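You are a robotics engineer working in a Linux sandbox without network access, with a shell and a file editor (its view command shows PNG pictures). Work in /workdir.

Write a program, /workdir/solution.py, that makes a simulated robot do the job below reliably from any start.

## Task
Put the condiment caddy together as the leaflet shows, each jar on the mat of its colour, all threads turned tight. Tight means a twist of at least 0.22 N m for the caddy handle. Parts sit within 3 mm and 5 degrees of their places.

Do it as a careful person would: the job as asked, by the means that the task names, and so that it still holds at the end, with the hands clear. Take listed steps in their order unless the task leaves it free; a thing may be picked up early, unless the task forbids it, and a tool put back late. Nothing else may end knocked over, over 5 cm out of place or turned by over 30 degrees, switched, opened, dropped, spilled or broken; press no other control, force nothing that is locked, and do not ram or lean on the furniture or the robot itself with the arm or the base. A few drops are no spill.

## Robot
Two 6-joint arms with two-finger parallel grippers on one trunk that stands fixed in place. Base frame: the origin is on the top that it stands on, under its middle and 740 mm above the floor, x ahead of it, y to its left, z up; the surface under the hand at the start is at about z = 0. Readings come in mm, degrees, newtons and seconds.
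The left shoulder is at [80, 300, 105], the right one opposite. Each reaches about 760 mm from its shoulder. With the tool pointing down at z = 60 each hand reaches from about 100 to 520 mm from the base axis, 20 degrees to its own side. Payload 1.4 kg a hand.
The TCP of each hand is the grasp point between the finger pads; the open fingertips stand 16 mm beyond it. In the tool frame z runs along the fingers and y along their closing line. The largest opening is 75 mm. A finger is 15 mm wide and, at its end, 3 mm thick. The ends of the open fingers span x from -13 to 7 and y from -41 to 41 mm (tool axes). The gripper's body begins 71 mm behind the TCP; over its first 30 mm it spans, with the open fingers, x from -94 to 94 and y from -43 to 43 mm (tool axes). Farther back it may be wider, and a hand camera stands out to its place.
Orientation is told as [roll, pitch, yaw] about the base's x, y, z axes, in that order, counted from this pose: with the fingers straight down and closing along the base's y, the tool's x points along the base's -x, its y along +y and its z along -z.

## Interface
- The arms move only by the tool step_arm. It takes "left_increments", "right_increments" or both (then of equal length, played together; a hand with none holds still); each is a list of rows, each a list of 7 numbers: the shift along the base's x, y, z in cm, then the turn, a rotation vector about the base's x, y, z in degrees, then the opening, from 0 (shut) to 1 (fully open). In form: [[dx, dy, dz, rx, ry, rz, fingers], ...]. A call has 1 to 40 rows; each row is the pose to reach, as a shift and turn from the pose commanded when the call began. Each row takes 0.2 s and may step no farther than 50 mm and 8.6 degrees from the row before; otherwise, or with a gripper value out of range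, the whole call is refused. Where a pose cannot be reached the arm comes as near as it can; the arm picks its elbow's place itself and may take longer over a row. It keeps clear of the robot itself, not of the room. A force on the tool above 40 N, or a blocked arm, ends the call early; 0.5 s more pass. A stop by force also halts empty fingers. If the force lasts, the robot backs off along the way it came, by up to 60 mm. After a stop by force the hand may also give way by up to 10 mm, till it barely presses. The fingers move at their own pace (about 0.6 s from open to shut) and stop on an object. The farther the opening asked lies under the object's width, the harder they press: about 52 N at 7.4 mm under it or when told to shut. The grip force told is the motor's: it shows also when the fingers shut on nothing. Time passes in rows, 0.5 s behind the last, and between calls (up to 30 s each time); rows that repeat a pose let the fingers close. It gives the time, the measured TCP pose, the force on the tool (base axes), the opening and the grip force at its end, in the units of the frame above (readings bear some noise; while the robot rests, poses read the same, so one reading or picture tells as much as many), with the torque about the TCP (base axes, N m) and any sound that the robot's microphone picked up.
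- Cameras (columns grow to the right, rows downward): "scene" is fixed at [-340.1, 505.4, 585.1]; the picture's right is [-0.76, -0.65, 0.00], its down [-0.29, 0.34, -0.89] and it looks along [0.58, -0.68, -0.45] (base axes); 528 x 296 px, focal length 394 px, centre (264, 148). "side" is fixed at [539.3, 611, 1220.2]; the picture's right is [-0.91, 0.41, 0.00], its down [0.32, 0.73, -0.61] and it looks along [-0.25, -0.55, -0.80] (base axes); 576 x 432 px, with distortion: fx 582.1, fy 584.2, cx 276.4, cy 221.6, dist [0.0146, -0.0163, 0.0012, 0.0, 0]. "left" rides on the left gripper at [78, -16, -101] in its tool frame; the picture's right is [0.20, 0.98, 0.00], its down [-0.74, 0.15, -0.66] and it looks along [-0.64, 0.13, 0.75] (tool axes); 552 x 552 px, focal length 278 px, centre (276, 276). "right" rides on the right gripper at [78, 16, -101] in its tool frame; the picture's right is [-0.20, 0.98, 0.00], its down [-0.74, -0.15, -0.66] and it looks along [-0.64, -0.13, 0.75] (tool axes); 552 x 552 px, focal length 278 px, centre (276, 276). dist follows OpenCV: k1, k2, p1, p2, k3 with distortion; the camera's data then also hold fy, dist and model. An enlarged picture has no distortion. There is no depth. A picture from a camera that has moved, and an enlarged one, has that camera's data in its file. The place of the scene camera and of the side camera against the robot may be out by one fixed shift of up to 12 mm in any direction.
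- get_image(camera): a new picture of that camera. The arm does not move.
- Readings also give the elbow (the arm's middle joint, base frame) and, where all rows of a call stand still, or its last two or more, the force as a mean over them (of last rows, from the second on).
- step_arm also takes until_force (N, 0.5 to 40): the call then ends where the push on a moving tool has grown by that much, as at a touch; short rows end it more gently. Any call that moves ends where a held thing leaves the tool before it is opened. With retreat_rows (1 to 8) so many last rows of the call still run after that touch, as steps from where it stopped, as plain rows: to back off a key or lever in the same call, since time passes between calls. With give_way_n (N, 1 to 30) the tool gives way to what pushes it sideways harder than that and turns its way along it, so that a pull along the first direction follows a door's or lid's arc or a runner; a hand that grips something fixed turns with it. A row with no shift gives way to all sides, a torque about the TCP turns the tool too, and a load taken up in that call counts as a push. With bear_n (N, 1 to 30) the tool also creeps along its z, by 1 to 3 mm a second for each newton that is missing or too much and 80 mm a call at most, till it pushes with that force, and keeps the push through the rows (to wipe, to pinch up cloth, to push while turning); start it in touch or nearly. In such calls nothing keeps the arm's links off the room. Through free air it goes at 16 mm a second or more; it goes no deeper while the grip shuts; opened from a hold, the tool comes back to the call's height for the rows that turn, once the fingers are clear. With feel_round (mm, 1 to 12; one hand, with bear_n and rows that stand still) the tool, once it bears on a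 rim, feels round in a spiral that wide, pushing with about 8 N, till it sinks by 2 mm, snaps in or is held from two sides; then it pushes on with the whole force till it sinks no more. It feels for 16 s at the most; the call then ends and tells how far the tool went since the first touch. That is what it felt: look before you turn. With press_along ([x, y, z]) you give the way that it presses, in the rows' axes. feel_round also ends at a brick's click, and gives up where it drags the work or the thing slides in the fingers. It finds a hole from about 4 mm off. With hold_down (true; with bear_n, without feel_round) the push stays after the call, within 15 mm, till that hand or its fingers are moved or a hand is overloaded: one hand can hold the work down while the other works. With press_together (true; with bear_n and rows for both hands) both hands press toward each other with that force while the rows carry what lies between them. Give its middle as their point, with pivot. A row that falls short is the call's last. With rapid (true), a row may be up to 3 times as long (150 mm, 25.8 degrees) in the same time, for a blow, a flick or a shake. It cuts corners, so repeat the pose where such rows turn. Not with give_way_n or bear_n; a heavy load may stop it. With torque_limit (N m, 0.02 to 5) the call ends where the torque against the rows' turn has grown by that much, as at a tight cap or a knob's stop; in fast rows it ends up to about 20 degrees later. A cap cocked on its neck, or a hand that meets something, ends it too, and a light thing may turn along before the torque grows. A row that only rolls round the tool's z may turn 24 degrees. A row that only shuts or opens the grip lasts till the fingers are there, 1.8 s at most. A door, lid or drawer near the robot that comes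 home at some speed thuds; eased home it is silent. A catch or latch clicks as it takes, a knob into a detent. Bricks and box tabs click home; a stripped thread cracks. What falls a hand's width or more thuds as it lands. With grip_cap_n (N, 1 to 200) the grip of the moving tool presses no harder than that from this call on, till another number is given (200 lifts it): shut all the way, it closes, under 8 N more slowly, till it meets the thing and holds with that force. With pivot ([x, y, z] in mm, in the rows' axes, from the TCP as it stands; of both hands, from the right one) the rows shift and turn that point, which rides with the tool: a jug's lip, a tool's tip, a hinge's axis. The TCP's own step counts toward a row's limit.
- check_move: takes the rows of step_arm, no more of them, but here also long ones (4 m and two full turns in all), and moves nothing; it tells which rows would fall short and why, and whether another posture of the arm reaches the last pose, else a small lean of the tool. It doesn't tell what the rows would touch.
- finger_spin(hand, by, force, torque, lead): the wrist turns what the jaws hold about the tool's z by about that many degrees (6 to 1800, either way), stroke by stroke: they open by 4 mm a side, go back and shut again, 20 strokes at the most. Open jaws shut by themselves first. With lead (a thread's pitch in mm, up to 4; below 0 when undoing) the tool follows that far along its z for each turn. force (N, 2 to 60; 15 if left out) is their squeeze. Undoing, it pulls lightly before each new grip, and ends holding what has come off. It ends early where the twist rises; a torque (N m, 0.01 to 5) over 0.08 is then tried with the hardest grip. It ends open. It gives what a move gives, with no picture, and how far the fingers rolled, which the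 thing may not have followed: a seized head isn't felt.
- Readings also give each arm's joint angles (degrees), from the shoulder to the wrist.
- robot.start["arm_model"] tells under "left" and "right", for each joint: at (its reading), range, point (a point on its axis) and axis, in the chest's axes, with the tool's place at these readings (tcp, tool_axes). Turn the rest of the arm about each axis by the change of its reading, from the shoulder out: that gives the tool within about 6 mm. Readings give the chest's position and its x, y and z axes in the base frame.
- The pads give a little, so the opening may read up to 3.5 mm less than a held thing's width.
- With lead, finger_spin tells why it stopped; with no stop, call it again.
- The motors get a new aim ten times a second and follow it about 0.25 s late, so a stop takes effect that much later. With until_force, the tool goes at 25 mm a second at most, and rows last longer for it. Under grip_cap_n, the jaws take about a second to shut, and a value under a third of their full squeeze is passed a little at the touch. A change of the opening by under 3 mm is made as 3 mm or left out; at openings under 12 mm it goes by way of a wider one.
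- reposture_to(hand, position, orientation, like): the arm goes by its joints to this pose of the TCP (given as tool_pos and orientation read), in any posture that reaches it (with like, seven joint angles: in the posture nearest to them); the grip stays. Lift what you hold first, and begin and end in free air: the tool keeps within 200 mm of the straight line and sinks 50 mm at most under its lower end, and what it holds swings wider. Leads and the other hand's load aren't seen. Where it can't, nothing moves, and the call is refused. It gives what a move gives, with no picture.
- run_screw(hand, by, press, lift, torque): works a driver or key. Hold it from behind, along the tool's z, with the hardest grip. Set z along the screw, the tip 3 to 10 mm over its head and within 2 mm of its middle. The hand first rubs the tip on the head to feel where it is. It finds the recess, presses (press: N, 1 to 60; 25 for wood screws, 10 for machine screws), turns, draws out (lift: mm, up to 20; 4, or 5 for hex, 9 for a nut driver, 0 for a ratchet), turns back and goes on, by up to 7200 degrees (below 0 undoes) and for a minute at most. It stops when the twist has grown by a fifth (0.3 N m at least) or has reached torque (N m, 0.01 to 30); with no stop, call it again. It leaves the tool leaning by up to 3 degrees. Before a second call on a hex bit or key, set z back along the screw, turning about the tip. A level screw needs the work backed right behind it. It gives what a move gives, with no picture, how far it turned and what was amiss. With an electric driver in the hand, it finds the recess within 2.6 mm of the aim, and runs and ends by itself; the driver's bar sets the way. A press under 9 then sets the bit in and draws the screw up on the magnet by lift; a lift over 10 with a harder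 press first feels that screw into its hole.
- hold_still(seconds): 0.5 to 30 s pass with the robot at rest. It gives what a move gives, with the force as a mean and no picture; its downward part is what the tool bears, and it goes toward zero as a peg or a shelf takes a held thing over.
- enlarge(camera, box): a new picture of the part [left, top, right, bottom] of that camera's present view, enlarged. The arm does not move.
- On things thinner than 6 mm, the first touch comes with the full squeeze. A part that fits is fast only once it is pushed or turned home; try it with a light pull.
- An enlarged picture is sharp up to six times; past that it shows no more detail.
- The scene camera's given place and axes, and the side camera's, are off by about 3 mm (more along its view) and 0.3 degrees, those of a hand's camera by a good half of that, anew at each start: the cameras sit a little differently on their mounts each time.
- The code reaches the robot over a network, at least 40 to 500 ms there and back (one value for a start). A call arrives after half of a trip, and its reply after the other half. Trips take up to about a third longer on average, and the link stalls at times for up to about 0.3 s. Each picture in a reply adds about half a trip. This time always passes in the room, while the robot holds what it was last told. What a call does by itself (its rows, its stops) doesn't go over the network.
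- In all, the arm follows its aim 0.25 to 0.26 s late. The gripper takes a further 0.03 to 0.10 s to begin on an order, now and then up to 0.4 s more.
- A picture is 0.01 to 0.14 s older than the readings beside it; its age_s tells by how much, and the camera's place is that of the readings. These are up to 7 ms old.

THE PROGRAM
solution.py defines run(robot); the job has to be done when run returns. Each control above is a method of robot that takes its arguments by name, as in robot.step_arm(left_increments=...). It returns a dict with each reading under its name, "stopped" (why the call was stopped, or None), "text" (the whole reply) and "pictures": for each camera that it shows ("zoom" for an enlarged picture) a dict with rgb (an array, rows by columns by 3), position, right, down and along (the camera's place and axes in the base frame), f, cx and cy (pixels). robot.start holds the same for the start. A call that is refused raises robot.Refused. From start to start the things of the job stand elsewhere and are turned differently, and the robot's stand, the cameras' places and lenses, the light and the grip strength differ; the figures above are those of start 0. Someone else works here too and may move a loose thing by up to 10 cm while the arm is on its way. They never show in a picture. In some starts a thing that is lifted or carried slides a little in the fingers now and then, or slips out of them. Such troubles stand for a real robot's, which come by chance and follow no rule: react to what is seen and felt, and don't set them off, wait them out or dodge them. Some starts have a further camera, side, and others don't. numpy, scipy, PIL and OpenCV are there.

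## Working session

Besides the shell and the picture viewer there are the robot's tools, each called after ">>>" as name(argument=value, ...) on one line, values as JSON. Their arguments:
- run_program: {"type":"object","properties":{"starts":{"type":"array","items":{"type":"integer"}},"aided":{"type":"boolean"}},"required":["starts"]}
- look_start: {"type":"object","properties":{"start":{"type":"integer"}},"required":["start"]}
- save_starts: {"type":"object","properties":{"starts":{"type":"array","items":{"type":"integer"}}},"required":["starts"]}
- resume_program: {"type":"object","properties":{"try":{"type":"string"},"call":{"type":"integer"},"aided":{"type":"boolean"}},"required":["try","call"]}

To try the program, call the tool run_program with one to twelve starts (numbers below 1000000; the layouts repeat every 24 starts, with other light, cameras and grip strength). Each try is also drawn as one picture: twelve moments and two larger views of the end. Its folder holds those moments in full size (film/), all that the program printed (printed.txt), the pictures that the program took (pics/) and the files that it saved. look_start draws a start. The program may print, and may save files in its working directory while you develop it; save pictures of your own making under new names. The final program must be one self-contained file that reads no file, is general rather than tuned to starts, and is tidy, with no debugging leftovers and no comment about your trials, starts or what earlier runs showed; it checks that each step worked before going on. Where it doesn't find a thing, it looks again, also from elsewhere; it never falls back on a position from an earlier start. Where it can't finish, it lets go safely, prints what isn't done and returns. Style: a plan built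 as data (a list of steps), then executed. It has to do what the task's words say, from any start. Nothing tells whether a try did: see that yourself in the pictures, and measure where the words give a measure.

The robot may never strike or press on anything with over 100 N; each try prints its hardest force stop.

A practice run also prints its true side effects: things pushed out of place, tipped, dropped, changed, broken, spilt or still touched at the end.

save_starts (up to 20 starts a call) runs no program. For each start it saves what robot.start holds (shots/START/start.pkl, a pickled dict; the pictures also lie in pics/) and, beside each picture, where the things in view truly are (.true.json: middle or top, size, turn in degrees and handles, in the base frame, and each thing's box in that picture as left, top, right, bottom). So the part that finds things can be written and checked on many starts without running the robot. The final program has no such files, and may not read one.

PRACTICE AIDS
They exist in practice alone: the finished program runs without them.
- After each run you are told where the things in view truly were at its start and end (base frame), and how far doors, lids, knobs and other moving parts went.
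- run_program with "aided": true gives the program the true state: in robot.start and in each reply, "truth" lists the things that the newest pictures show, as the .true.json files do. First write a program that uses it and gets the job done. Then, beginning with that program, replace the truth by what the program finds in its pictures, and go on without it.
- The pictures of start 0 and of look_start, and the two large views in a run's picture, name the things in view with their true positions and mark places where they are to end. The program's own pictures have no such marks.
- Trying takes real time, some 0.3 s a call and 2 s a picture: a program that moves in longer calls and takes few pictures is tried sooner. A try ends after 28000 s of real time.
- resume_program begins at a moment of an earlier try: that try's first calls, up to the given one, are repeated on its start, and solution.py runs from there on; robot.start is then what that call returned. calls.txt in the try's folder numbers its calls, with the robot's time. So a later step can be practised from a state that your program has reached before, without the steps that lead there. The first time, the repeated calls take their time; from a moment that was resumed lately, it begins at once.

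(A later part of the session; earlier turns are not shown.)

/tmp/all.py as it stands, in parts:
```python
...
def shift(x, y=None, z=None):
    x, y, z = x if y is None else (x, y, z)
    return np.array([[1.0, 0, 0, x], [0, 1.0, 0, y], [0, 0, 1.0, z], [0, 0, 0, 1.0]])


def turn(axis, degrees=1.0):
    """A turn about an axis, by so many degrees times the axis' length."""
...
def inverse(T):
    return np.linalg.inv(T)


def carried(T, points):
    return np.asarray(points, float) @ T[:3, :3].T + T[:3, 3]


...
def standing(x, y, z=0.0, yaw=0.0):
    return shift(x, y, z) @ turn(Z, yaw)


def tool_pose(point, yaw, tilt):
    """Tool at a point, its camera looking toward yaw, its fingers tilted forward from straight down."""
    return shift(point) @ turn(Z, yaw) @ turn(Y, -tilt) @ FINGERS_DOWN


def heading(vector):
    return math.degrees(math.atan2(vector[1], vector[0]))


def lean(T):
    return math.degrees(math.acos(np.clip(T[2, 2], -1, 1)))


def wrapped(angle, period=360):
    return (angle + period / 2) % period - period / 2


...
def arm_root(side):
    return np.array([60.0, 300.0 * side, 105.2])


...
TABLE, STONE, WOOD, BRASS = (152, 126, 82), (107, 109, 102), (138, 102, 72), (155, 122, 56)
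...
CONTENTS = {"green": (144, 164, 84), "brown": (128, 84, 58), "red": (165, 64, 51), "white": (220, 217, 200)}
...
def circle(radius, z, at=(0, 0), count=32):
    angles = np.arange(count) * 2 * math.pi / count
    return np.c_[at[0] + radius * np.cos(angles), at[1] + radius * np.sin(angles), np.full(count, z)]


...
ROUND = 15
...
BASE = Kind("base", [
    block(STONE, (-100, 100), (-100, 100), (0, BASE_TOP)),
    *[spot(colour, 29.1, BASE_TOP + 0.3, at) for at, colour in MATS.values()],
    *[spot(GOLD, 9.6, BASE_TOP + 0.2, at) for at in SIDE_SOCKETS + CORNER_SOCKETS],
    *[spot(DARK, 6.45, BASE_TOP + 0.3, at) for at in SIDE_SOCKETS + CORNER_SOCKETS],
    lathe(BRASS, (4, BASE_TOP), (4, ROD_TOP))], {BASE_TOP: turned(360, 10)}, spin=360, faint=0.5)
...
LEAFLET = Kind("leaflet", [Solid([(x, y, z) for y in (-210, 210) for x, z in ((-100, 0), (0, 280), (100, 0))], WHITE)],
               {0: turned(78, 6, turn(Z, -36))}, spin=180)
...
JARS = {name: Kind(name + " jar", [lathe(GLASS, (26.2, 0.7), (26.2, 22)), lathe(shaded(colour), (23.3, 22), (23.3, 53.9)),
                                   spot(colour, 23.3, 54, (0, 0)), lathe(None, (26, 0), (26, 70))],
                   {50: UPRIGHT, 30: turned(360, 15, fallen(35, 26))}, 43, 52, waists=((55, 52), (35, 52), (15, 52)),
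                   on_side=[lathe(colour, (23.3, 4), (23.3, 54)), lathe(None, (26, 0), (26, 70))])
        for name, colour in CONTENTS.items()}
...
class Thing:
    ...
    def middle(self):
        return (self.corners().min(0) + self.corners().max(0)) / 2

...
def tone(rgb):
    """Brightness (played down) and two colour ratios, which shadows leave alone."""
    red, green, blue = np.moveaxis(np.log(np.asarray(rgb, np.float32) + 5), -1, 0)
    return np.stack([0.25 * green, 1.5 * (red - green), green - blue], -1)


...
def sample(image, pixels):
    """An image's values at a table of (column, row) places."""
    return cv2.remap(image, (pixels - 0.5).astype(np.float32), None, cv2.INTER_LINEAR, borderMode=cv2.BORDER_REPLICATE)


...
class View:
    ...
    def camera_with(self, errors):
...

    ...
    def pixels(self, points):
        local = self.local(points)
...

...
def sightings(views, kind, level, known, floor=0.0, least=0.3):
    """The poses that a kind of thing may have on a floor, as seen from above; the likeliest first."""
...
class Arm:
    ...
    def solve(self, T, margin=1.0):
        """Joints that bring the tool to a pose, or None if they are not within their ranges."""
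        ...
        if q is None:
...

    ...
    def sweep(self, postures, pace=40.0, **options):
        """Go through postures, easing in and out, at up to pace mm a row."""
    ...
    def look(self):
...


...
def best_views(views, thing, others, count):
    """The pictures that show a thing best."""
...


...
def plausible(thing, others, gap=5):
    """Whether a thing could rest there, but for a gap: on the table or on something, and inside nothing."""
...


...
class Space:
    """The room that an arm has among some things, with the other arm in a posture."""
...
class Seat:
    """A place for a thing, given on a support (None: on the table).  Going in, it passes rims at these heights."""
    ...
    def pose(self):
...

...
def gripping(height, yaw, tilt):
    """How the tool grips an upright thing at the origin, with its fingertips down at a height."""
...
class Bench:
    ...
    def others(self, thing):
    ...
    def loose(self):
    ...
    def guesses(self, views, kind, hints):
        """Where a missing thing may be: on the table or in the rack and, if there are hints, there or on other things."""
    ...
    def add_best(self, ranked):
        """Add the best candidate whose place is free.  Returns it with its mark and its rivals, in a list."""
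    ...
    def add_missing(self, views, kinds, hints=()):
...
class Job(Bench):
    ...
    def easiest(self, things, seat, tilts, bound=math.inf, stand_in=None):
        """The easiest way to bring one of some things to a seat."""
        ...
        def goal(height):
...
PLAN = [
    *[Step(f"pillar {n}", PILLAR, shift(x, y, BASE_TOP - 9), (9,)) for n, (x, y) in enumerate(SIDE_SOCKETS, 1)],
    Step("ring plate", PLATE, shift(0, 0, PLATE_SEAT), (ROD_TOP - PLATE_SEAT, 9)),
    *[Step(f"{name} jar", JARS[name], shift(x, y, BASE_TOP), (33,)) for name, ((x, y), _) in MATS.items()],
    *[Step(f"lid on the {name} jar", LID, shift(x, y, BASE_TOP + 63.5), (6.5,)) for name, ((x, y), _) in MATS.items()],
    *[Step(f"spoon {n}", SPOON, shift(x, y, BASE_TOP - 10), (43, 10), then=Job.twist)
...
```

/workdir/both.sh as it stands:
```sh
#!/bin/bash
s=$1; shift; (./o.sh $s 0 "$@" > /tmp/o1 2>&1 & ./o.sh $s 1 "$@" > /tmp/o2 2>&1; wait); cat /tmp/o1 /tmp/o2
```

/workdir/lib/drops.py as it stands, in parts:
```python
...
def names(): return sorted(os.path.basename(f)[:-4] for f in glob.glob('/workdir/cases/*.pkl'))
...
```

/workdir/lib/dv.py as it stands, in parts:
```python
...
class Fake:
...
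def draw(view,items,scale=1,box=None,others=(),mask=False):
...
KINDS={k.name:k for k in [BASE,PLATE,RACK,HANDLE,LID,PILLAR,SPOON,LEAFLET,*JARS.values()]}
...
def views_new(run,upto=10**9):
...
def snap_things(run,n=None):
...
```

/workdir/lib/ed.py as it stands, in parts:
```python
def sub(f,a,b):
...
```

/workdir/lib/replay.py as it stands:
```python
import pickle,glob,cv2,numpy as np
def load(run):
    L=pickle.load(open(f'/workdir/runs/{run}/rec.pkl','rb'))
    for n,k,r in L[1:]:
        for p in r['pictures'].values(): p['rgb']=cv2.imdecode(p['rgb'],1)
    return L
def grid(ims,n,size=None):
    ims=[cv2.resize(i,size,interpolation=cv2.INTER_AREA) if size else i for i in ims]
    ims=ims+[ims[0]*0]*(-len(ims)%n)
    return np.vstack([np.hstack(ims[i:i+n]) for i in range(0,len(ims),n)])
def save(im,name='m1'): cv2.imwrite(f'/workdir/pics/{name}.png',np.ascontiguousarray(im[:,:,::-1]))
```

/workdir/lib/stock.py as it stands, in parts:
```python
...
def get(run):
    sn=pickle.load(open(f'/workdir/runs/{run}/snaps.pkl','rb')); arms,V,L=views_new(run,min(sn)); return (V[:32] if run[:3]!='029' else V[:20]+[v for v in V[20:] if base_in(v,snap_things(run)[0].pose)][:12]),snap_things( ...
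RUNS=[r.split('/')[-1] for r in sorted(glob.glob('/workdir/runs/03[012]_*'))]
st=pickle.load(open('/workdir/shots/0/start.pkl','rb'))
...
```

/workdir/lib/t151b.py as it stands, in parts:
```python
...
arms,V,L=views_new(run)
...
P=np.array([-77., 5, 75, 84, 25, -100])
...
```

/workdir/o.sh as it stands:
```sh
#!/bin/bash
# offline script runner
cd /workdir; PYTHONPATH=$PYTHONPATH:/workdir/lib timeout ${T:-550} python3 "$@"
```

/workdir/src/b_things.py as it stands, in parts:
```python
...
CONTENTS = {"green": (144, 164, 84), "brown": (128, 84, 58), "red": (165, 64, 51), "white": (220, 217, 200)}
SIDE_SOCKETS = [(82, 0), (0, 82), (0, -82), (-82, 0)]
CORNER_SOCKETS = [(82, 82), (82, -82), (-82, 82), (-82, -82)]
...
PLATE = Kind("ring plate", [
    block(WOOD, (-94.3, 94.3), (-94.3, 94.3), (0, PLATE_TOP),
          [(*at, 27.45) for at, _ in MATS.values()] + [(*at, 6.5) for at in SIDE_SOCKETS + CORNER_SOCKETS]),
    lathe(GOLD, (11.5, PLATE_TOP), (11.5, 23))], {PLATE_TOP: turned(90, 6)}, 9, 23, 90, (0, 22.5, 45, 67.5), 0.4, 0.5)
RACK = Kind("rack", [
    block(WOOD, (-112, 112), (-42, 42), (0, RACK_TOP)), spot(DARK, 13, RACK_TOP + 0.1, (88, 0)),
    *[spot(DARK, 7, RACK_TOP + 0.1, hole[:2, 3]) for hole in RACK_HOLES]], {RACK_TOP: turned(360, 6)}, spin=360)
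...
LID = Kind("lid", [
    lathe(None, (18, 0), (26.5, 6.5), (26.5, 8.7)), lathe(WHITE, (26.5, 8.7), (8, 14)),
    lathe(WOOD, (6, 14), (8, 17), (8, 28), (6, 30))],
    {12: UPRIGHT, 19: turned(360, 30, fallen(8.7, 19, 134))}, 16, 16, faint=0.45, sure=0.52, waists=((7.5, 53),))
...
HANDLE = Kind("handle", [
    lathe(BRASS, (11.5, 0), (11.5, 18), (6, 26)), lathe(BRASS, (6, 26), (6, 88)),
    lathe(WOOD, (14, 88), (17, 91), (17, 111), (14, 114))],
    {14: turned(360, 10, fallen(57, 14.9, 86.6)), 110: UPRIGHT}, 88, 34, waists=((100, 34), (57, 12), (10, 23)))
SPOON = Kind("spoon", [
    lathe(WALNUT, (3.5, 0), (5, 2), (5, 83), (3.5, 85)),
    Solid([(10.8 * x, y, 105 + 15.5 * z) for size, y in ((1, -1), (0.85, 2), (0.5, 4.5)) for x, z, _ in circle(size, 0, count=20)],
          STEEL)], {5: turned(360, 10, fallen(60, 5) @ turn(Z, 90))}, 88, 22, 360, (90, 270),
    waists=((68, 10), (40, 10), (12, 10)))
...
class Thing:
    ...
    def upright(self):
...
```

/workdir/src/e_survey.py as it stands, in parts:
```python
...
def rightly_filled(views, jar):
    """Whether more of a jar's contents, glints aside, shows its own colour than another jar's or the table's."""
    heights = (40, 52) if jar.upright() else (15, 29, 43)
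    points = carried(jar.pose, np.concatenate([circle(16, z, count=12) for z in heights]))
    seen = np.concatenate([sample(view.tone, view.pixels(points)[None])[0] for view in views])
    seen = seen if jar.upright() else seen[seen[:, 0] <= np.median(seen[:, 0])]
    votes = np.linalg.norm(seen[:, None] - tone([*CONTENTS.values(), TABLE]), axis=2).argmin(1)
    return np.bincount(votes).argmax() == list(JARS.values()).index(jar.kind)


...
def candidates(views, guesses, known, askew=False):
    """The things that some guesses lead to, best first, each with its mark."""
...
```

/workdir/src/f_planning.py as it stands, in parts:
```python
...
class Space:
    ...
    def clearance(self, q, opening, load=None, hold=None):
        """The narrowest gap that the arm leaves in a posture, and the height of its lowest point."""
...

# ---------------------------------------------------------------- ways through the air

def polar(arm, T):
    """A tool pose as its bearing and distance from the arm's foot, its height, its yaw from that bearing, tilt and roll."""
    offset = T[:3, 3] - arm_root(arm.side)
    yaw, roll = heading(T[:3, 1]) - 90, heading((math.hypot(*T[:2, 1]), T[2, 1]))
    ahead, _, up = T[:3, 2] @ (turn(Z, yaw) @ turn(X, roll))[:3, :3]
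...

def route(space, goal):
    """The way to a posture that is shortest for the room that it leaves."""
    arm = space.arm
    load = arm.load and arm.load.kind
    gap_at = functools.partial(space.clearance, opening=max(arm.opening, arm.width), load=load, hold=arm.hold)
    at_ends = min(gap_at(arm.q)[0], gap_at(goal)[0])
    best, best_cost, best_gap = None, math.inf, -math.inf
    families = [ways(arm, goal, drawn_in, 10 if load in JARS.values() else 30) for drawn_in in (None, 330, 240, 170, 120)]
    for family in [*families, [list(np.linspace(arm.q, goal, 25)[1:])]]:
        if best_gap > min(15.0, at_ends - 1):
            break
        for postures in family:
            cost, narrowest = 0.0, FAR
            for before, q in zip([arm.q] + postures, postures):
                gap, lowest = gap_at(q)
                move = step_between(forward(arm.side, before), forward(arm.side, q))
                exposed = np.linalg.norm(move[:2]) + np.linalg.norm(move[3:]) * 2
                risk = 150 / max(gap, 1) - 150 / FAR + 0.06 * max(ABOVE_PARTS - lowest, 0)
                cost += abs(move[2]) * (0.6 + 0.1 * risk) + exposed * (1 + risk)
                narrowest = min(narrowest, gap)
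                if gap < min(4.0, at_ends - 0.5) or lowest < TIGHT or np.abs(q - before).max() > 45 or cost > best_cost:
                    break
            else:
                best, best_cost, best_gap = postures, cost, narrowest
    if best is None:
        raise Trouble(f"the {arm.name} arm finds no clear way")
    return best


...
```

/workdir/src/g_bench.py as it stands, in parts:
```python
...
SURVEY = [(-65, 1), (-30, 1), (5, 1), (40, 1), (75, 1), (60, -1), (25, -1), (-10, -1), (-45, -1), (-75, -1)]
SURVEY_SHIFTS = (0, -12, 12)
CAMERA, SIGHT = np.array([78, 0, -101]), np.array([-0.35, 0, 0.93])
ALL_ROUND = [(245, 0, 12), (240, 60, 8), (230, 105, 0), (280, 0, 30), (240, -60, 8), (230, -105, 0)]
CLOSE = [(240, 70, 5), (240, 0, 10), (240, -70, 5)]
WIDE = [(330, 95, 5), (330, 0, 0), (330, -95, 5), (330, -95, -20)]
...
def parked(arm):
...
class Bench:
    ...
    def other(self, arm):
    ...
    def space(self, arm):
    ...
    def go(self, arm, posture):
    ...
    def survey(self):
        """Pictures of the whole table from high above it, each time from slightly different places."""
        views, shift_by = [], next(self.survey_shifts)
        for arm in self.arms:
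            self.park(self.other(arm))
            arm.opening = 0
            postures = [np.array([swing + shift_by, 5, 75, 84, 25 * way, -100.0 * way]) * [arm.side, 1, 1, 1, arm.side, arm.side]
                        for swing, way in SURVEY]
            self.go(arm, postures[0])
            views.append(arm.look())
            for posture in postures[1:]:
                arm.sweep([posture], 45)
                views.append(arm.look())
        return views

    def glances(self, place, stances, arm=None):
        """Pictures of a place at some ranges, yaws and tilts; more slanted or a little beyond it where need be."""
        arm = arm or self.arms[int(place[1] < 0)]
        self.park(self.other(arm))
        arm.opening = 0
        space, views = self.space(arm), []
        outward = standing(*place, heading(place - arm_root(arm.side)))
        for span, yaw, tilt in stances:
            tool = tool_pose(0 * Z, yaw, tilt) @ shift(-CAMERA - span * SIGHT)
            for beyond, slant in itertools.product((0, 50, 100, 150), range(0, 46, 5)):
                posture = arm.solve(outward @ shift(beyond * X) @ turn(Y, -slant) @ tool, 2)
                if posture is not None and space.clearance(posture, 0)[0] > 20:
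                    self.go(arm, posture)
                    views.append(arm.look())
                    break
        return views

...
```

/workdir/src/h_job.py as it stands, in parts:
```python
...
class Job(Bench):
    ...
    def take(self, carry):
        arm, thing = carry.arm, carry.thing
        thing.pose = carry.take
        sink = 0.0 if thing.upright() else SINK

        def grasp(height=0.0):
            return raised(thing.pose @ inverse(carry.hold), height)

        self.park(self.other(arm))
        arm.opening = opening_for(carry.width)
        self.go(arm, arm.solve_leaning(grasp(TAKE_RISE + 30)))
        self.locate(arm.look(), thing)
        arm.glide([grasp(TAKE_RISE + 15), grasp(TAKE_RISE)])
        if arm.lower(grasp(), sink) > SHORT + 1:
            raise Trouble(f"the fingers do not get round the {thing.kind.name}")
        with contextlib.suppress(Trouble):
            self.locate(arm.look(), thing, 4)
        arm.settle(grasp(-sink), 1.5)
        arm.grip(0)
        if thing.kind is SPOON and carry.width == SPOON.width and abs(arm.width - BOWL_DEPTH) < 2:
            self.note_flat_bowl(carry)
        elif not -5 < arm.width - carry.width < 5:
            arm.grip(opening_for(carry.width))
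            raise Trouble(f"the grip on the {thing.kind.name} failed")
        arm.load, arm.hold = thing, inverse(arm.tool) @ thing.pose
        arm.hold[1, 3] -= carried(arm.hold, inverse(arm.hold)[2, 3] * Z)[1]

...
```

```bash
cd /workdir; cat > /tmp/e1.py <<'E'
import sys; sys.path.insert(0,'/workdir/lib')
from ed import sub
sub('src/f_planning.py','''def route(space, goal):''','''def ways_by_joints(arm, goal):
    """The same by even turns of the joints: straight to the goal or, with an empty hand, by way of a high posture."""
    yield list(np.linspace(arm.q, goal, 25)[1:])
    for swing in () if arm.load else (arm.q[0], 0, goal[0]):
        high = np.array([swing, *HIGH, 0, 0])
        yield [*np.linspace(arm.q, high, 17)[1:], *np.linspace(high, goal, 17)[1:]]


def route(space, goal):''')
sub('src/f_planning.py','[*families, [list(np.linspace(arm.q, goal, 25)[1:])]]','[*families, ways_by_joints(arm, goal)]')
sub('src/f_planning.py','''# ---------------------------------------------------------------- ways through the air

''','''# ---------------------------------------------------------------- ways through the air

HIGH = (5, 75, 84)


''')
sub('src/g_bench.py','''            postures = [np.array([swing + shift_by, 5, 75, 84, 25 * way, -100.0 * way]) * [arm.side, 1, 1, 1, arm.side, arm.side]
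                        for swing, way in SURVEY]
            self.go(arm, postures[0])
            views.append(arm.look())
            for posture in postures[1:]:
                arm.sweep([posture], 45)
                views.append(arm.look())
        return views
''','''            up_high = False
            for swing, way in np.multiply(SURVEY, arm.side):
                posture = np.array([swing + shift_by * arm.side, *HIGH, 25 * way, -100.0 * way])
                with contextlib.suppress(Trouble):
                    if up_high:
                        arm.sweep([posture], 45)
                    else:
                        self.go(arm, posture)
                    up_high = True
                    views.append(arm.look())
        return views
''')
sub('src/g_bench.py','''                    self.go(arm, posture)
                    views.append(arm.look())
                    break
''','''                    with contextlib.suppress(Trouble):
                        self.go(arm, posture)
                        views.append(arm.look())
                    break
''')
E
cat lib/ed.py; python3 /tmp/e1.py; ./o.sh lib/t151b.py | sed -n 15,23p; cat > lib/routes.py <<'E'
from dv import *
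st=pickle.load(open('/workdir/shots/0/start.pkl','rb')); rng=np.random.default_rng(int(sys.argv[1]))
RUNS=[r.split('/')[-1] for r in sorted(glob.glob('/workdir/runs/032_*'))]
n=bad=0; t0=time.time()
for run in RUNS[int(sys.argv[1])::2]:
    j=Job(Fake(st)); j.things=snap_things(run); j.caddy=[j.things[0]]
    for arm in j.arms:
        j.other(arm).q=parked(j.other(arm)); arm.opening=arm.width=0; space=j.space(arm); P=[]
        for _ in range(12):
            t=j.things[rng.integers(len(j.things))]; place=t.middle()*(1,1,0)+25*Z
            if t.kind is LEAFLET or (j.arms[int(place[1]<0)] is not arm and t.kind is not BASE): continue
            outward=standing(*place, heading(place - arm_root(arm.side)))
            span,yaw,tilt=(ALL_ROUND+CLOSE+WIDE)[rng.integers(13)]
            tool = tool_pose(0 * Z, yaw, tilt) @ shift(-CAMERA - span * SIGHT)
            for beyond, slant in itertools.product((0, 50, 100, 150), range(0, 46, 5)):
                q = arm.solve(outward @ shift(beyond * X) @ turn(Y, -slant) @ tool, 2)
                if q is not None and space.clearance(q, 0)[0] > 20: P.append(q); break
        G=[parked(arm)]+[np.array([(-65+s)*arm.side,*HIGH,25*arm.side,-100.*arm.side]) for s in SURVEY_SHIFTS]
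        for q in P:
            for k,g in enumerate(G+[P[rng.integers(len(P))]]):
                arm.q=q; n+=1
                try: w=route(space,g)
                except Trouble: bad+=1; print(run,arm.name,k,q,g)
    print(run,n,bad,time.time()-t0,flush=True)
E
./both.sh lib/routes.py
```

```text
def sub(f,a,b):
    f='/workdir/src/'+f if '/' not in f else f
    s=open(f).read(); assert s.count(a)>=1,(f,a); open(f,'w').write(s.replace(a,b))
 [112.2  60.3  34.6]
 [105.9 135.3  20.9]
 [135.1   2.    8. ]
 [121.9  27.2  40.9]]
0 [np.float64(30.0), np.float64(30.0), np.float64(30.0), np.float64(30.0), np.float64(30.0), np.float64(30.0), np.float64(30.0), np.float64(30.0), np.float64(30.0), np.float64(30.0)] (np.float64(26.82065494719086), np.float64(107.84714864426235))
27
-12 [np.float64(21.0), np.float64(30.0), np.float64(30.0), np.float64(30.0), np.float64(30.0), np.float64(30.0), np.float64(30.0), np.float64(30.0), np.float64(30.0), np.float64(30.0)] (np.float64(26.82065494719086), np.float64(107.84714864426235))
32
12 [np.float64(30.0), np.float64(30.0), np.float64(30.0), np.float64(30.0), np.float64(30.0), np.float64(30.0), np.float64(30.0), np.float64(30.0), np.float64(30.0), np.float64(30.0)] (np.float64(26.82065494719086), np.float64(107.84714864426235))
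032_start120 75 0 38.10294151306152
032_start124 145 0 80.40082430839539
032_start126 200 0 109.73900771141052
032_start130 255 0 140.42061614990234
032_start123 55 0 15.44307255744934
032_start125 105 0 41.356677293777466
032_start129 185 0 81.16861414909363
032_start131 250 0 123.02121329307556
```

```bash
cd /workdir; cat > lib/votes.py <<'E'
from dv import *
RUNS=[r.split('/')[-1] for r in sorted(glob.glob('/workdir/runs/0[23][02369]_*'))+sorted(glob.glob('/workdir/runs/031_*')) if r.split('/')[-1]>'026']
REF=tone([*CONTENTS.values(),TABLE,(156,120,106)])
for run in RUNS[int(sys.argv[1])::2]:
    try:
        sn=pickle.load(open(f'/workdir/runs/{run}/snaps.pkl','rb')); arms,V,L=views_new(run,min(sn)); T=snap_things(run)
    except Exception as e: continue
    out=[]
    for g in T:
        if g.kind in JARS.values():
            vs=best_views(V,g,[t for t in T if t is not g],5)
            pts=carried(g.pose,np.concatenate([circle(16,z,count=12) for z in (40,52)]))
            seen=np.concatenate([sample(v.tone,v.pixels(pts)[None])[0] for v in vs]); votes=np.linalg.norm(seen[:, None] - REF, axis=2).argmin(1)
            out.append(g.kind.name[:3]+str(np.bincount(votes,minlength=6)*100//len(votes)))
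    print(run,*out,flush=True)
E
./both.sh lib/votes.py
```

```text
026_start24 gre[94  0  0  5  0  0] bro[ 0 76  0  0  0 22] red[ 0 15 82  0  0  2] whi[  0   0   0 100   0   0]
026_start26 gre[100   0   0   0   0   0] bro[ 0 68  0  0  2 29] red[ 0 10 89  0  0  0] whi[  0   0   0 100   0   0]
026_start28 gre[81  0  0 18  0  0] bro[ 0 59  0  0  0 40] red[ 0 10 90  0  0  0] whi[  0   0   0 100   0   0]
026_start33 gre[88  0  0 11  0  0] bro[ 0 66  0  1  0 31] red[ 0 10 85  0  0  4] whi[  0   0   0 100   0   0]
029_start49 gre[99  0  0  0  0  0] bro[ 0 92  0  0  4  3] red[ 0  5 94  0  0  0] whi[  0   0   0 100   0   0]
029_start55 gre[100   0   0   0   0   0] red[ 0  8 90  0  0  1] bro[ 0 44  0  0  2 53] whi[  0   0   0 100   0   0]
029_start57 gre[100   0   0   0   0   0] bro[ 0 60  0  0  0 39] red[ 0  3 96  0  0  0] whi[  0   0   0 100   0   0]
030_start72 gre[88  0  0  7  4  0] bro[ 0 52  0  0  0 46] red[ 0  9 88  0  1  0] whi[  0   0   0 100   0   0]
030_start74 gre[98  0  0  1  0  0] bro[ 0 96  0  0  0  3] red[ 0  2 97  0  0  0] whi[  0   0   0 100   0   0]
030_start77 gre[83  0  0 16  0  0] bro[ 0 73  0  0  0 26] red[ 0  9 88  0  0  2] whi[  0   0   0 100   0   0]
030_start80 gre[100   0   0   0   0   0] bro[ 0 89  0  0  1  9] whi[  0   0   0 100   0   0] red[ 0 12 87  0  0  0]
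032_start120 gre[84  0  0 15  0  0] bro[ 0 51  0  0  0 48] red[ 0  7 90  0  1  0] whi[  0   0   0 100   0   0]
032_start124 bro[ 0 87  0  0  0 11] whi[  0   0   0 100   0   0] gre[65  0  0 17 16  0] red[ 0 14 82  0  0  3]
032_start126 gre[84  0  0 15  0  0] bro[ 0 10 89  0  0  0] whi[ 0  0  0 98  1  0]
032_start130 gre[98  0  0  1  0  0] bro[ 0 90  0  0  0 10] red[ 0  9 90  0  0  0] whi[  0   0   0 100   0   0]
033_start126 gre[89  0  0 10  0  0] bro[ 0 68  0  0 15 15] red[ 0  5 90  0  0  4] whi[  0   0   0 100   0   0]
033_start146 gre[85  0  0 10  4  0] bro[ 0 83  0  0  0 16] red[ 0  3 96  0  0  0] whi[  0   0   0 100   0   0]
031_start101 gre[100   0   0   0   0   0] bro[ 0 73  0  0  0 26] red[ 0 27 72  0  0  0] whi[  0   0   0 100   0   0]
031_start96 gre[100   0   0   0   0   0] bro[ 0 54  0  0  0 45] red[ 0 21 77  0  0  0] whi[  0   0   0 100   0   0]
026_start25 gre[100   0   0   0   0   0] bro[ 0 57  0  4 10 27] red[ 0  8 91  0  0  0] whi[  0   0   0 100   0   0]
026_start27 gre[97  0  0  2  0  0] bro[ 0 79  0  0  3 16] red[ 0 11 86  0  0  1] whi[  0   0   0 100   0   0]
026_start30 gre[89  0  0 10  0  0] bro[ 0 73  0  6  0 20] red[ 0  6 93  0  0  0] whi[  0   0   0 100   0   0]
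026_start34 gre[96  0  0  3  0  0] bro[ 0 67  0  0  0 32] red[ 0  8 91  0  0  0] whi[  0   0   0 100   0   0]
029_start50 gre[71  0  0 20  8  0] bro[ 0 68  0 20  0 10] red[  0   0 100   0   0   0] whi[  0   0   0 100   0   0]
029_start56 gre[100   0   0   0   0   0] bro[ 0 72  0  0  1 25] red[ 0 28 70  0  0  0] whi[  0   0   0 100   0   0]
029_start59 gre[100   0   0   0   0   0] bro[ 0 63  0  1  0 35] red[ 0  7 77  2 10  1] whi[  0   0   0 100   0   0]
030_start73 gre[95  0  0  4  0  0] bro[ 0 73  0  0  7 19] red[ 0  1 98  0  0  0] whi[  0   0   0 100   0   0]
030_start75 bro[ 0 79  0  0  0 19] red[ 0 13 85  0  0  1] whi[  0   0   0 100   0   0] gre[94  0  0  5  0  0]
030_start79 gre[100   0   0   0   0   0] bro[ 0 21  0  0  4 74] red[ 0 17 82  0  0  0] whi[  0   0   0 100   0   0]
030_start83 gre[99  0  0  0  0  0] bro[ 0 60  0  0  0 39] red[ 0 16 75  3  2  1] whi[  0   0   0 100   0   0]
032_start123 gre[100   0   0   0   0   0] bro[ 0 63  0  1  0 35] red[ 0 10 89  0  0  0] whi[  0   0   0 100   0   0]
032_start125 gre[81  0  0 18  0  0] bro[ 0 80  0  0  0 20] red[ 0  9 90  0  0  0] whi[  0   0   0 100   0   0]
032_start129 gre[99  0  0  0  0  0] bro[ 0 57  0  1  0 40] red[ 0  2 97  0  0  0] whi[  0   0   0 100   0   0]
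032_start131 gre[100   0   0   0   0   0] bro[ 0 60  0  0  0 40] red[ 0 17 75  4  0  3] whi[  0   0   0 100   0   0]
033_start145 gre[100   0   0   0   0   0] bro[ 0 64  0  0  6 29] red[ 0 10 81  1  4  1] whi[  0   0   0 100   0   0]
033_start148 gre[100   0   0   0   0   0] bro[ 0 97  0  0  0  2] red[ 0  7 92  0  0  0] whi[  0   0   0 100   0   0]
033_start152 gre[100   0   0   0   0   0] bro[ 0 74  0  2  0 22] red[ 0 10 86  0  0  3] whi[  0   0   0 100   0   0]
031_start106 gre[96  0  0  3  0  0] bro[ 0 83  0  0  0 16] red[ 0  5 95  0  0  0] whi[  0   0   0 100   0   0]
031_start99 bro[ 0 66  0  6  2 24] red[ 0 15 83  0  0  0] whi[  0   0   0 100   0   0] gre[75  0  0 18  5  0]
```

```bash
cd /workdir; cat > /tmp/e2.py <<'E'
import sys; sys.path.insert(0,'/workdir/lib')
from ed import sub
sub('src/b_things.py','''SIDE_SOCKETS = ''','''SHINING_SAUCE = (156, 120, 106)
SIDE_SOCKETS = ''')
sub('src/e_survey.py','''    """Whether more of a jar's contents, glints aside, shows its own colour than another jar's or the table's."""
''','''    """Whether more of a jar's contents shows its own colour than another jar's or the table's.

    The sauce's surface may mirror the light; of a lying jar only the darker half counts, for its glass glints.
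    """
''')
sub('src/e_survey.py','''    votes = np.linalg.norm(seen[:, None] - tone([*CONTENTS.values(), TABLE]), axis=2).argmin(1)
    return np.bincount(votes).argmax() == list(JARS.values()).index(jar.kind)
''','''    names, colours = zip(*CONTENTS.items(), ("none", TABLE), *[("brown", SHINING_SAUCE)] * jar.upright())
    votes = collections.Counter(names[k] for k in np.linalg.norm(seen[:, None] - tone(colours), axis=2).argmin(1))
    return JARS.get(max(votes, key=votes.get)) is jar.kind
''')
E
python3 /tmp/e2.py; cat > lib/t151c.py <<'E'
from dv import *
run='033_start151'
arms,V,L=views_new(run)
A=list(arms.values())
B,E=pickle.load(open('/tmp/c151.pkl','rb'))
for a,e in zip(A,E): a.errors=e
for v in V: v.camera=v.camera_with(v.arm.errors)
j=Job(Fake(L[0][2])); j.arms=A; j.things=[Thing(BASE,B)]; j.caddy=list(j.things)
j.add_missing(V,[LEAFLET,PLATE,RACK,SPOON,HANDLE,LID])
for k in JARS.values():
    R=candidates(V,j.guesses(V,k,()),j.things); print(k.name,[(round(m,2),t.middle()) for m,t in R]); j.add_best(R)
E
./o.sh lib/t151c.py; sed -i "s#03\[012\]_\*#03[02]_*#" lib/stock.py; ./both.sh lib/stock.py
```

```text
green jar [(0.46, array([ 117.1, -507.7,   36.8])), (0.26, array([ 119.5, -496.4,   34.9]))]
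brown jar [(0.47, array([338.5,   7.2,  35.6]))]
red jar [(0.41, array([ 182.5, -625.6,   35. ])), (0.37, array([ 182.8, -627.4,   34.7])), (0.37, array([ 182.9, -625.4,   34.9]))]
white jar [(0.5, array([ 461.3, -200. ,   36.5])), (0.49, array([ 459.4, -199.3,   37.3]))]
030_start72 25s gre 42|bro 53|red 44|whi 52
030_start74 27s gre 55|bro 53(32)|red 50|whi 57
030_start77 27s gre 44|bro 47|red 43|whi 55
030_start80 34s gre 52(32)|bro 52|red 35|whi 56
032_start120 23s gre 43|bro 49(28)|red 48|whi 56
032_start124 27s gre 36|bro 50|red 37|whi 60
032_start126 26s gre 53|bro 46?|red 57?|whi 59
032_start130 33s gre 56(28)|bro 59|red 48(33)|whi 66
030_start73 25s gre 52|bro 53|red 55|whi 62
030_start75 23s gre 40(28)|bro 47|red 49|whi 64
030_start79 24s gre 49|bro 58|red 45|whi 48
030_start83 35s gre 47(31)|bro 58|red 44|whi 54
032_start123 26s gre 48(43)|bro 55(39)|red 46|whi 61
032_start125 27s gre 46|bro 59|red 43|whi 56
032_start129 25s gre 56|bro 47(29)|red 50(26)|whi 57(47)
032_start131 31s gre 45(26)|bro 58|red 42|whi 56
```

```bash
cd /workdir; cat dev/stress.py; cat /tmp/s3.py; grep -E "SNAP|CARRY|TROUBLE|FAILED|DROP|stock|  \+ " runs/033_start145/log.txt | sed -n '/SNAP spoon 1/,$p' | cut -c1-170 | awk 'NR<=70'
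```

```text
import random
RNG=[None]; DROP={'armed':False}
_play2=Arm.play
def _p2(s,joints,openings=None,**o):
    if s.load and DROP['armed'] and not o and openings is None:
        if DROP['rows']<len(joints):
            k=DROP['rows']; DROP['armed']=False; j=list(joints[:k+2]); w=min(s.width+8,75); t=s.load
            _play2(s,j,[0]*max(k-1,0)+[w]*(len(j)-max(k-1,0))); s.grip(w); s.grip(0)
            ev('DROPPED',t.kind.name,'from',t.pose[:3,3],'rel base',(inverse(JOB[0].caddy[0].pose)@t.pose)[:2,3].round(),'w%.0f'%s.width)
            b=inverse(JOB[0].caddy[0].pose); known=[carried(x.pose,np.concatenate([q.corners for q in x.kind.solids])) for x in JOB[0].others(t)]; known=[(c.min(0)+c.max(0))/2 for c in known]
            for x in REC[0].truth or []:
                if min(np.linalg.norm(c-x['centre']) for c in known)>9: ev('LANDED',x['name'],x['centre'],'rel',carried(b,x['centre']).round(),'tilt',x['tilt'])
            snap(JOB[0],'dropped'); raise Trouble('dropped')
        DROP['rows']-=len(joints)
    return _play2(s,joints,openings,**o)
Arm.play=_p2
def stress(job,steps,chance):
    global TRIES; TRIES=11; failed=[]
    while True:
        left=[s for s in job.undone() if s.text not in failed and not (s.kind is LID and s.text[11:] in failed)]
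        if not left: break
        step=left[0]
        DROP.update(armed=RNG[0].random()<chance(step),rows=RNG[0].randrange(6,34))
        try: job.do(step)
        except Trouble as e:
            ev('FAILED',step.text,show=True); failed.append(step.text); DROP['armed']=False; job.withdraw()
            if step.kind in (PILLAR,PLATE) or len(failed)>1: break
    DROP['armed']=False; job.withdraw()
def run(robot):
    robot=Rec(robot); job=Job(robot); RNG[0]=random.Random(int(robot.start['left_tool_pos'][0]*10)+SEED)
    import builtins
    def f():
        job.get_bearings(); stress(job,PLAN,CHANCE)
    globals()['print']=lambda *a: builtins.print(*a) if a[0].startswith('[') and 'NOTE' not in a[0] else None
    guarded(robot,f)
SEED=0
CHANCE=lambda step: 0.25 if step.kind is PILLAR else 0.6
SEED=7
CHANCE=lambda step: 0.45 if step.kind is SPOON else 0.0
[375] SNAP spoon 1 t=824
[375] CARRY spoon 1  r 8.5 [ 402. -221.] [350. -14.  19.  -0.] [424.   6.  20.  -0.] 
[386] DROPPED spoon from [ 402.8 -122.5  149.8] rel base [-56. -49.] w0
[386] SNAP dropped t=842
[386] TROUBLE dropped
[410] stock 8 views; missing ['spoon'] gone []
[458] stock 20 views; missing ['spoon'] gone []
[458] TROUBLE no hand can bring a spoon to its place
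[502] stock 8 views; missing ['spoon'] gone []
[502]    + spoon [ 402.8 -262.5   68.4] -90 1 err [-1.2 -0.5 -0.6] tilt 0 yaw -0
[502]    + spoon [ 402.4 -305.    68.2] -90 1 err [-1.6 -1.  -0.8] tilt 0 yaw -0
[502]    + spoon [ 402.8 -347.3   68.1] -90 0 err [-1.2 -1.3 -0.9] tilt 0 yaw -0
[550] stock 20 views; missing ['spoon'] gone []
[550] TROUBLE no hand can bring a spoon to its place
[594] stock 8 views; missing ['spoon'] gone []
[594]    + spoon [ 402.8 -262.5   68.2] -90 1 err [-1.2 -0.5 -0.8] tilt 0 yaw -0
[594]    + spoon [ 402.9 -346.8   68.2] -90 1 err [-1.1 -0.8 -0.8] tilt 0 yaw -0
[594]    + spoon [ 402.2 -304.5   68.2] -90 1 err [-1.8 -0.5 -0.8] tilt 0 yaw -0
[648] stock 20 views; missing ['spoon'] gone []
[648] TROUBLE no hand can bring a spoon to its place
[699] stock 8 views; missing ['spoon'] gone []
[699]    + spoon [ 402.3 -262.9   69.2] -91 1 err [-1.7 -0.9  0.2] tilt 0 yaw -1
[699]    + spoon [ 402.7 -346.9   68.5] -90 0 err [-1.3 -0.9 -0.5] tilt 0 yaw -0
[699]    + spoon [ 402.1 -304.6   69.1] -90 1 err [-1.9 -0.6  0.1] tilt 0 yaw -0
[748] stock 20 views; missing ['spoon'] gone []
[748] TROUBLE no hand can bring a spoon to its place
[792] stock 8 views; missing ['spoon'] gone []
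[792]    + spoon [ 402.5 -262.3   69.5] -91 1 err [-1.5 -0.3  0.5] tilt 0 yaw -1
[792]    + spoon [ 402.9 -347.    68.7] -90 0 err [-1.1 -1.  -0.3] tilt 0 yaw -0
[792]    + spoon [ 402.3 -304.5   68.6] -90 1 err [-1.7 -0.5 -0.4] tilt 0 yaw -0
[846] stock 20 views; missing ['spoon'] gone []
[846] TROUBLE no hand can bring a spoon to its place
[846] TROUBLE spoon 1 has been tried too often
[846] FAILED spoon 1
[847] SNAP spoon 2 t=2398
[847] TROUBLE no hand can bring a spoon to its place
[890] stock 8 views; missing ['spoon'] gone []
[890]    + spoon [ 403.  -262.6   68.2] -90 1 err [-1.  -0.6 -0.8] tilt 0 yaw -0
[890]    + spoon [ 402.8 -346.9   69.1] -91 1 err [-1.2 -0.9  0.1] tilt 0 yaw -1
[890]    + spoon [ 402.5 -304.4   68.1] -90 1 err [-1.5 -0.4 -0.9] tilt 0 yaw -0
[945] stock 20 views; missing ['spoon'] gone []
[945] TROUBLE no hand can bring a spoon to its place
[988] stock 8 views; missing ['spoon'] gone []
[988]    + spoon [ 403.1 -262.6   68.4] -90 1 err [-0.9 -0.6 -0.6] tilt 0 yaw -0
[988]    + spoon [ 402.5 -305.    68.5] -90 1 err [-1.5 -1.  -0.5] tilt 0 yaw -0
[988]    + spoon [ 402.7 -346.4   69.4] -91 1 err [-1.3 -0.4  0.4] tilt 0 yaw -1
[1036] stock 20 views; missing ['spoon'] gone []
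[1036] TROUBLE no hand can bring a spoon to its place
[1080] stock 8 views; missing ['spoon'] gone []
[1080]    + spoon [ 402.9 -262.5   69.1] -90 1 err [-1.1 -0.5  0.1] tilt 0 yaw -0
[1080]    + spoon [ 402.6 -304.5   69. ] -90 1 err [-1.4 -0.5  0. ] tilt 0 yaw -0
[1080]    + spoon [ 402.5 -347.4   68.5] -90 0 err [-1.5 -1.4 -0.5] tilt 0 yaw -0
[1135] stock 20 views; missing ['spoon'] gone []
[1135] TROUBLE no hand can bring a spoon to its place
[1178] stock 8 views; missing ['spoon'] gone []
[1178]    + spoon [ 402.9 -262.4   68.9] -90 1 err [-1.1 -0.4 -0.1] tilt 0 yaw -0
[1178]    + spoon [ 402.9 -347.2   68.5] -90 0 err [-1.1 -1.2 -0.5] tilt 0 yaw -0
[1178]    + spoon [ 402.6 -304.7   68.3] -90 1 err [-1.4 -0.7 -0.7] tilt 0 yaw -0
[1233] stock 20 views; missing ['spoon'] gone []
[1233] TROUBLE no hand can bring a spoon to its place
[1276] stock 8 views; missing ['spoon'] gone []
[1276]    + spoon [ 403.  -262.7   68.4] -90 1 err [-1.  -0.7 -0.6] tilt 0 yaw -0
[1276]    + spoon [ 402.6 -347.1   68.4] -90 0 err [-1.4 -1.1 -0.6] tilt 0 yaw -0
[1276]    + spoon [ 402.5 -304.4   68.7] -90 1 err [-1.5 -0.4 -0.3] tilt 0 yaw -0
[1324] stock 20 views; missing ['spoon'] gone []
[1324] TROUBLE no hand can bring a spoon to its place
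[1324] TROUBLE spoon 2 has been tried too often
[1324] FAILED spoon 2
```

```bash
cd /workdir; sed -n '/DROPPED spoon/,/\[502\]/p' runs/033_start145/log.txt | cut -c1-190 | grep -v "rows" | head -40; cat > lib/t145.py <<'E'
from dv import *
st=pickle.load(open('/workdir/shots/0/start.pkl','rb'))
run='033_start145'
sn=pickle.load(open(f'/workdir/runs/{run}/snaps.pkl','rb'))
for n in (375,847):
    d=pickle.loads(sn[n]); j=Job(Fake(st)); j.things=[Thing(KINDS[k],p) for k,p in d['things']]; j.caddy=[j.things[i] for i in d['caddy']]
    for a,s in zip(j.arms,d['arms']): a.__dict__.update(s); a.load=None; a.failures=[]
    print(n,[(t.kind.name,t.pose[:3,3].round(),round(heading(t.pose[:3,0])),round(lean(t.pose))) for t in j.things if t not in j.caddy[1:]])
    for step in PLAN[-5:-1]:
        seat = Seat(j.caddy[0], step.seat, step.rims, ROUND, True); t0=time.time()
        out=[]
        for t in j.loose():
            if t.kind is SPOON:
                c=j.easiest([t],seat,step.tilts); out.append((c.arm and c.arm.name,round(c.cost,1)))
        print(step.text,out,time.time()-t0)
E
./o.sh lib/t145.py
```

```text
[386] DROPPED spoon from [ 402.8 -122.5  149.8] rel base [-56. -49.] w0
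[386] LANDED condiment spoon [302.0, -234.0, 21.0] rel [-190.   19.   22.] tilt 109
[386] SNAP dropped t=842
[386] TROUBLE dropped
[404] shown ring plate [370.2 -56.   48.1] 0.86
[404] cand spoon 8 v 33 g 107s 0.28[459  12  47] l74
[410] cand spoon 11 v 1 g 3s 0.27[459  11  47] l74
[410] stock 8 views; missing ['spoon'] gone []
[451] cand spoon 20 v 33 g 110s 0.31[464  12  53] l89
[458] cand spoon 23 v 1 g 3s 0.35[467  12  51] l89
[458] stock 20 views; missing ['spoon'] gone []
[458] shown lid [315.4 -88.   84.5] 1.00
[458] shown lid [337.8  -2.5  85.1] 1.00
[458] shown lid [ 400.6 -110.4   84.3] 0.98
[458] shown lid [422.9 -25.8  85.8] 1.00
[458] TROUBLE no hand can bring a spoon to its place
[476] shown ring plate [370.1 -56.4  48.2] 0.87
[476] cand spoon 8 v 39 g 138s 0.56[ 403 -263   68] l0 0.53[ 402 -305   68] l1 0.52[ 403 -347   68] l0 0.33[466  13  50] l84
[483] cand spoon 11 v 1 g 8s 0.56[ 403 -262   68] l0
[489] cand spoon 11 v 1 g 9s 0.55[ 402 -305   68] l1
[495] cand spoon 11 v 1 g 9s 0.54[ 403 -347   68] l0
[502] cand spoon 11 v 2 g 4s 0.32[469   9  49] l89
375 [('base', array([370., -56.,  -0.]), 75, 0), ('leaflet', array([615., -97.,   2.]), -1, 0), ('rack', array([ 379., -311.,   -0.]), -91, 0), ('spoon', array([ 402., -221.,    8.]), -91, 1), ('spoon', array([ 403., -263.,    8.]), -91, 0), ('spoon', array([ 401., -304.,    8.]), -91, 1), ('spoon', array([ 403., -346.,    8.]), -91, 1), ('handle', array([ 176., -358.,   10.]), 40, 86)]
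spoon 1 [('right', np.float64(8.5)), ('right', np.float64(8.9)), ('right', np.float64(10.9)), ('right', np.float64(10.0))] 1.7564160823822021
spoon 2 [('right', np.float64(8.6)), ('right', np.float64(8.5)), ('right', np.float64(9.6)), ('right', np.float64(10.1))] 1.0241553783416748
spoon 3 [('right', np.float64(6.9)), ('right', np.float64(6.8)), ('right', np.float64(8.2)), ('right', np.float64(8.0))] 1.8016481399536133
spoon 4 [('right', np.float64(8.3)), ('right', np.float64(8.6)), ('right', np.float64(10.6)), ('right', np.float64(9.7))] 2.390540361404419
847 [('base', array([370., -56.,  -1.]), 75, 0), ('leaflet', array([615., -97.,   2.]), -1, 0), ('rack', array([ 380., -311.,    0.]), -90, 0), ('handle', array([ 177., -358.,   10.]), 39, 86), ('spoon', array([ 403., -265.,    9.]), -91, 1), ('spoon', array([ 404., -348.,    9.]), -91, 1), ('spoon', array([ 402., -305.,    9.]), -90, 0), ('spoon', array([413.,  25.,  51.]), 75, 92)]
spoon 1 [('right', np.float64(8.0)), ('right', np.float64(8.5)), ('right', np.float64(8.4)), (None, inf)] 1.6519606113433838
spoon 2 [('right', np.float64(8.1)), ('right', np.float64(8.6)), ('right', np.float64(8.7)), (None, inf)] 1.1311440467834473
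spoon 3 [('right', np.float64(6.3)), ('right', np.float64(6.9)), ('right', np.float64(7.2)), (None, inf)] 2.750791311264038
spoon 4 [('right', np.float64(7.7)), ('right', np.float64(8.3)), ('right', np.float64(8.1)), (None, inf)] 2.1147944927215576
```

```bash
cd /workdir; for r in runs/032_* runs/033_start1{26,46,52} runs/029_*; do echo "$r: $(sed -n '/SNAP spoon 1/,/SNAP handle/p' $r/log.txt | grep -E "CRANK" | sed 's/.*CRANK//' | tr '\n' ';')"; done; cat lib/endtruth.py | head -30; python3 -c "
import json;d=json.load(open('/workdir/shots/0/pics/000_side.true.json'));print(d.keys());print([t for t in d['things'] if 'spoon' in t['name']][0]);print([t for t in d['things'] if 'pillar' in t['name']][0]);print({k:v for k,v in d.items() if k!='things'})"
```

```text
runs/032_start120:  -110 115; -105 120; -115 115; -120 75;
runs/032_start123:  -85 90; -70 80; -60 120; -120 105;
runs/032_start124:  -75 90; -120 100; -65 60; -115 115;
runs/032_start125:  -110 120; -110 85; -100 95; -75 95;
runs/032_start126: 
runs/032_start129:  -110 105; -60 50; -15 5; -70 70;
runs/032_start130:  -115 115; -120 85; -90 85; -105 120;
runs/032_start131:  -90 95; -90 115; -25 10; -70 115;
runs/033_start126:  -115 95; -50 50; -90 70; -75 120;
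runs/033_start146:  -90 75; -60 120; -100 80; -45 20;
runs/033_start152:  -85 100; -30 120; -25 120; -115 120;
runs/029_start49:  -85 80; -60 50; -105 110; -45 120;
runs/029_start50:  -85 80; -85 95; -95 75; 0 55;
runs/029_start55:  -100 120; -120 105; -105 120; -120 60;
runs/029_start56:  -80 105; -110 120; -10 120; -115 120;
runs/029_start57:  -110 105; -60 50; 0 15; -75 65;
runs/029_start59:  -120 45; -105 120; -25 5; -70 115;
import sys,pickle,numpy as np
for run in sys.argv[1:]:
    L=pickle.load(open(f'/workdir/runs/{run}/rec.pkl','rb')); last=[]
    for n in sorted(L):
        for t in L[n][2].get('truth') or []:
            last=[x for x in last if not(x['name']==t['name'] and np.linalg.norm(np.subtract(x['centre'],t['centre']))<12)]+[t]
    b=[t for t in last if t['name']=='caddy base'][-1]; print(run,b['centre'],b['yaw'])
    for t in last:
        if t['name']=='condiment spoon' and 70<t['centre'][2]<76 and np.hypot(*np.subtract(t['centre'],b['centre'])[:2])<125: print('  ',t['centre'],(t['yaw']-b['yaw']+180)%360-180,t['tilt'])
dict_keys(['time_s', 'things'])
{'name': 'condiment spoon', 'centre': [404.0, -420.0, 69.0], 'size': [22.0, 10.0, 121.0], 'yaw': -90.0, 'tilt': 0, 'foot_top_z': [8.0, 129.0], 'box': [159, 171, 169, 199]}
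{'name': 'brass pillar', 'centre': [187.0, -257.0, 22.0], 'size': [18.0, 18.0, 44.0], 'yaw': -134.0, 'tilt': 0, 'foot_top_z': [0.0, 44.0], 'box': [262, 210, 269, 222]}
{'time_s': 0.0}
```

```bash
cd /workdir; cat > lib/arcs.py <<'E'
from dv import *
st=pickle.load(open('/workdir/shots/0/start.pkl','rb'))
def job_at(run,label):
    sn=pickle.load(open(f'/workdir/runs/{run}/snaps.pkl','rb'))
    d=[d for d in map(pickle.loads,sn.values()) if d['label']==label][0]
    j=Job(Fake(st)); j.things=[Thing(KINDS[k],p) for k,p in d['things']]; j.caddy=[j.things[i] for i in d['caddy']]
    for a,s in zip(j.arms,d['arms']): a.__dict__.update(s); a.load=None; a.failures=[]
    return j
if __name__=='__main__':
  for run in ['032_start131','032_start129','033_start146','033_start152'][int(sys.argv[1])::2]:
    j=job_at(run,'handle'); B=j.caddy[0].pose; print(run,B[:2,3],heading(B[:3,0]))
    for sp in [t for t in j.caddy if t.kind is SPOON]:
        P=B@shift(*(inverse(B)@sp.pose)[:3,3]); print('  spoon',P[:2,3],'amiss %.0f'%wrapped(heading(sp.pose[:3,0])-heading(B[:3,0])))
        for arm in j.arms:
            space=Space(arm,j.others(sp),j.other(arm),parked(j.other(arm)))
            for tilt in (0,10,20,30,40,50):
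                row=''
                for yaw in range(0,360,5):
                    q=arm.solve(P@gripping(88,yaw,tilt),3); row+='#' if q is not None and space.clearance(q,40)[0]>3 else '|' if yaw%90==0 else '.'
                if '#' in row and abs(wrapped(heading(sp.pose[:3,0])-heading(B[:3,0])))>4: print('     ',arm.name[0],'%2d'%tilt,row)
E
./both.sh lib/arcs.py
```

```text
032_start131 [ 248.6 -272.7] 83.07397793585977
  spoon [ 176.2 -182.7] amiss 0
  spoon [ 339.2 -200.7] amiss 1
  spoon [ 158.3 -344.3] amiss 110
      r  0 |.................|................#############......|...#########.....
      r 10 |.................|.................############......|...#########.....
      r 20 |.................|.................|.##########......|..########.......
      r 30 |.................|.................|...########......|..#####..........
      r 40 |.................|.................|.......##........|.................
  spoon [ 321.8 -363.3] amiss 1
033_start146 [316.5 155.9] -89.87117586105671
  spoon [398.4  72.6] amiss -0
  spoon [233.4  74.8] amiss 0
  spoon [398.6 237. ] amiss 0
  spoon [232.3 239.5] amiss 75
      l  0 #########################################.............|.......##########
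      l 10 #######################################...............|.........########
      l 20 ###################################.|.................|...........######
      l 30 #################################...|.................|.............####
      l 40 #########.........############......|.................|................#
      l 50 |########.........##########........|.................|.................
      r 40 |.................|.....############|..###............|.................
      r 50 |.................|..###############|.......#.........|.................
032_start129 [234.6 220.3] 0.9550393210013575
  spoon [315.6 301.7] amiss -1
  spoon [316.4 141. ] amiss -0
  spoon [151.5 300.6] amiss -0
  spoon [153.7 137.2] amiss -0
033_start152 [ 313.9 -116.8] -2.068174949951809
  spoon [399.2 -38.7] amiss -1
  spoon [ 392.4 -201.3] amiss -0
  spoon [234.6 -30.8] amiss -1
  spoon [ 229.1 -195.2] amiss 0
```

```bash
cd /workdir; cat > lib/t145b.py <<'E'
from dv import *
st=pickle.load(open('/workdir/shots/0/start.pkl','rb'))
run='033_start145'
arms,V,L=views_new(run,404); V=[v for v in V if v.n>386]
j=Job(Fake(st)); T=snap_things(run,386); j.things=[t for t in T if not(t.kind is SPOON and t.pose[2,3]>100)]
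print([t for t in L[404][2]['truth'] if 'spoon' in t['name']] if 'truth' in L[404][2] else '', len(V))
c=np.array([302,-234,21.])
ims=[]
for v in V:
    x,y=v.pixels(c).astype(int)
    if 0<x<552 and 0<y<552: ims.append(draw(v,[],2,(x-75,y-75,x+75,y+75)))
save(grid(ims,4))
for floor in (0,12,22,28,40):
    out=[]
    for p in itertools.islice(sightings(V,SPOON,5,j.things,floor),12):
        t=Thing(SPOON,p); out.append((t.middle().round(),plausible(t,j.things,13)))
    print(floor,[(k,o) for k,o in enumerate(out) if np.hypot(*(o[0]-c)[:2])<60],len(out))
E
./o.sh lib/t145b.py
```

```text
[{'name': 'condiment spoon', 'centre': [302.0, -234.0, 21.0], 'size': [22.0, 10.0, 121.0], 'yaw': -90.0, 'tilt': 109, 'foot_top_z': [-4.0, 46.0]}, {'name': 'condiment spoon', 'centre': [404.0, -262.0, 69.0], 'size': [22.0, 10.0, 121.0], 'yaw': -90.0, 'tilt': 0, 'foot_top_z': [8.0, 129.0]}, {'name': 'condiment spoon', 'centre': [404.0, -304.0, 69.0], 'size': [22.0, 10.0, 121.0], 'yaw': -90.0, 'tilt': 0, 'foot_top_z': [8.0, 129.0]}, {'name': 'condiment spoon', 'centre': [404.0, -346.0, 69.0], 'size': [22.0, 10.0, 121.0], 'yaw': -90.0, 'tilt': 0, 'foot_top_z': [8.0, 129.0]}] 8
0 [(1, (array([ 301., -219.,    5.]), False)), (4, (array([ 301., -256.,    5.]), False))] 12
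12 [(0, (array([ 304., -234.,   17.]), False)), (5, (array([ 282., -185.,   17.]), False))] 12
22 [(0, (array([ 307., -228.,   27.]), False))] 12
28 [(0, (array([ 310., -225.,   33.]), np.True_))] 12
40 [] 12
```

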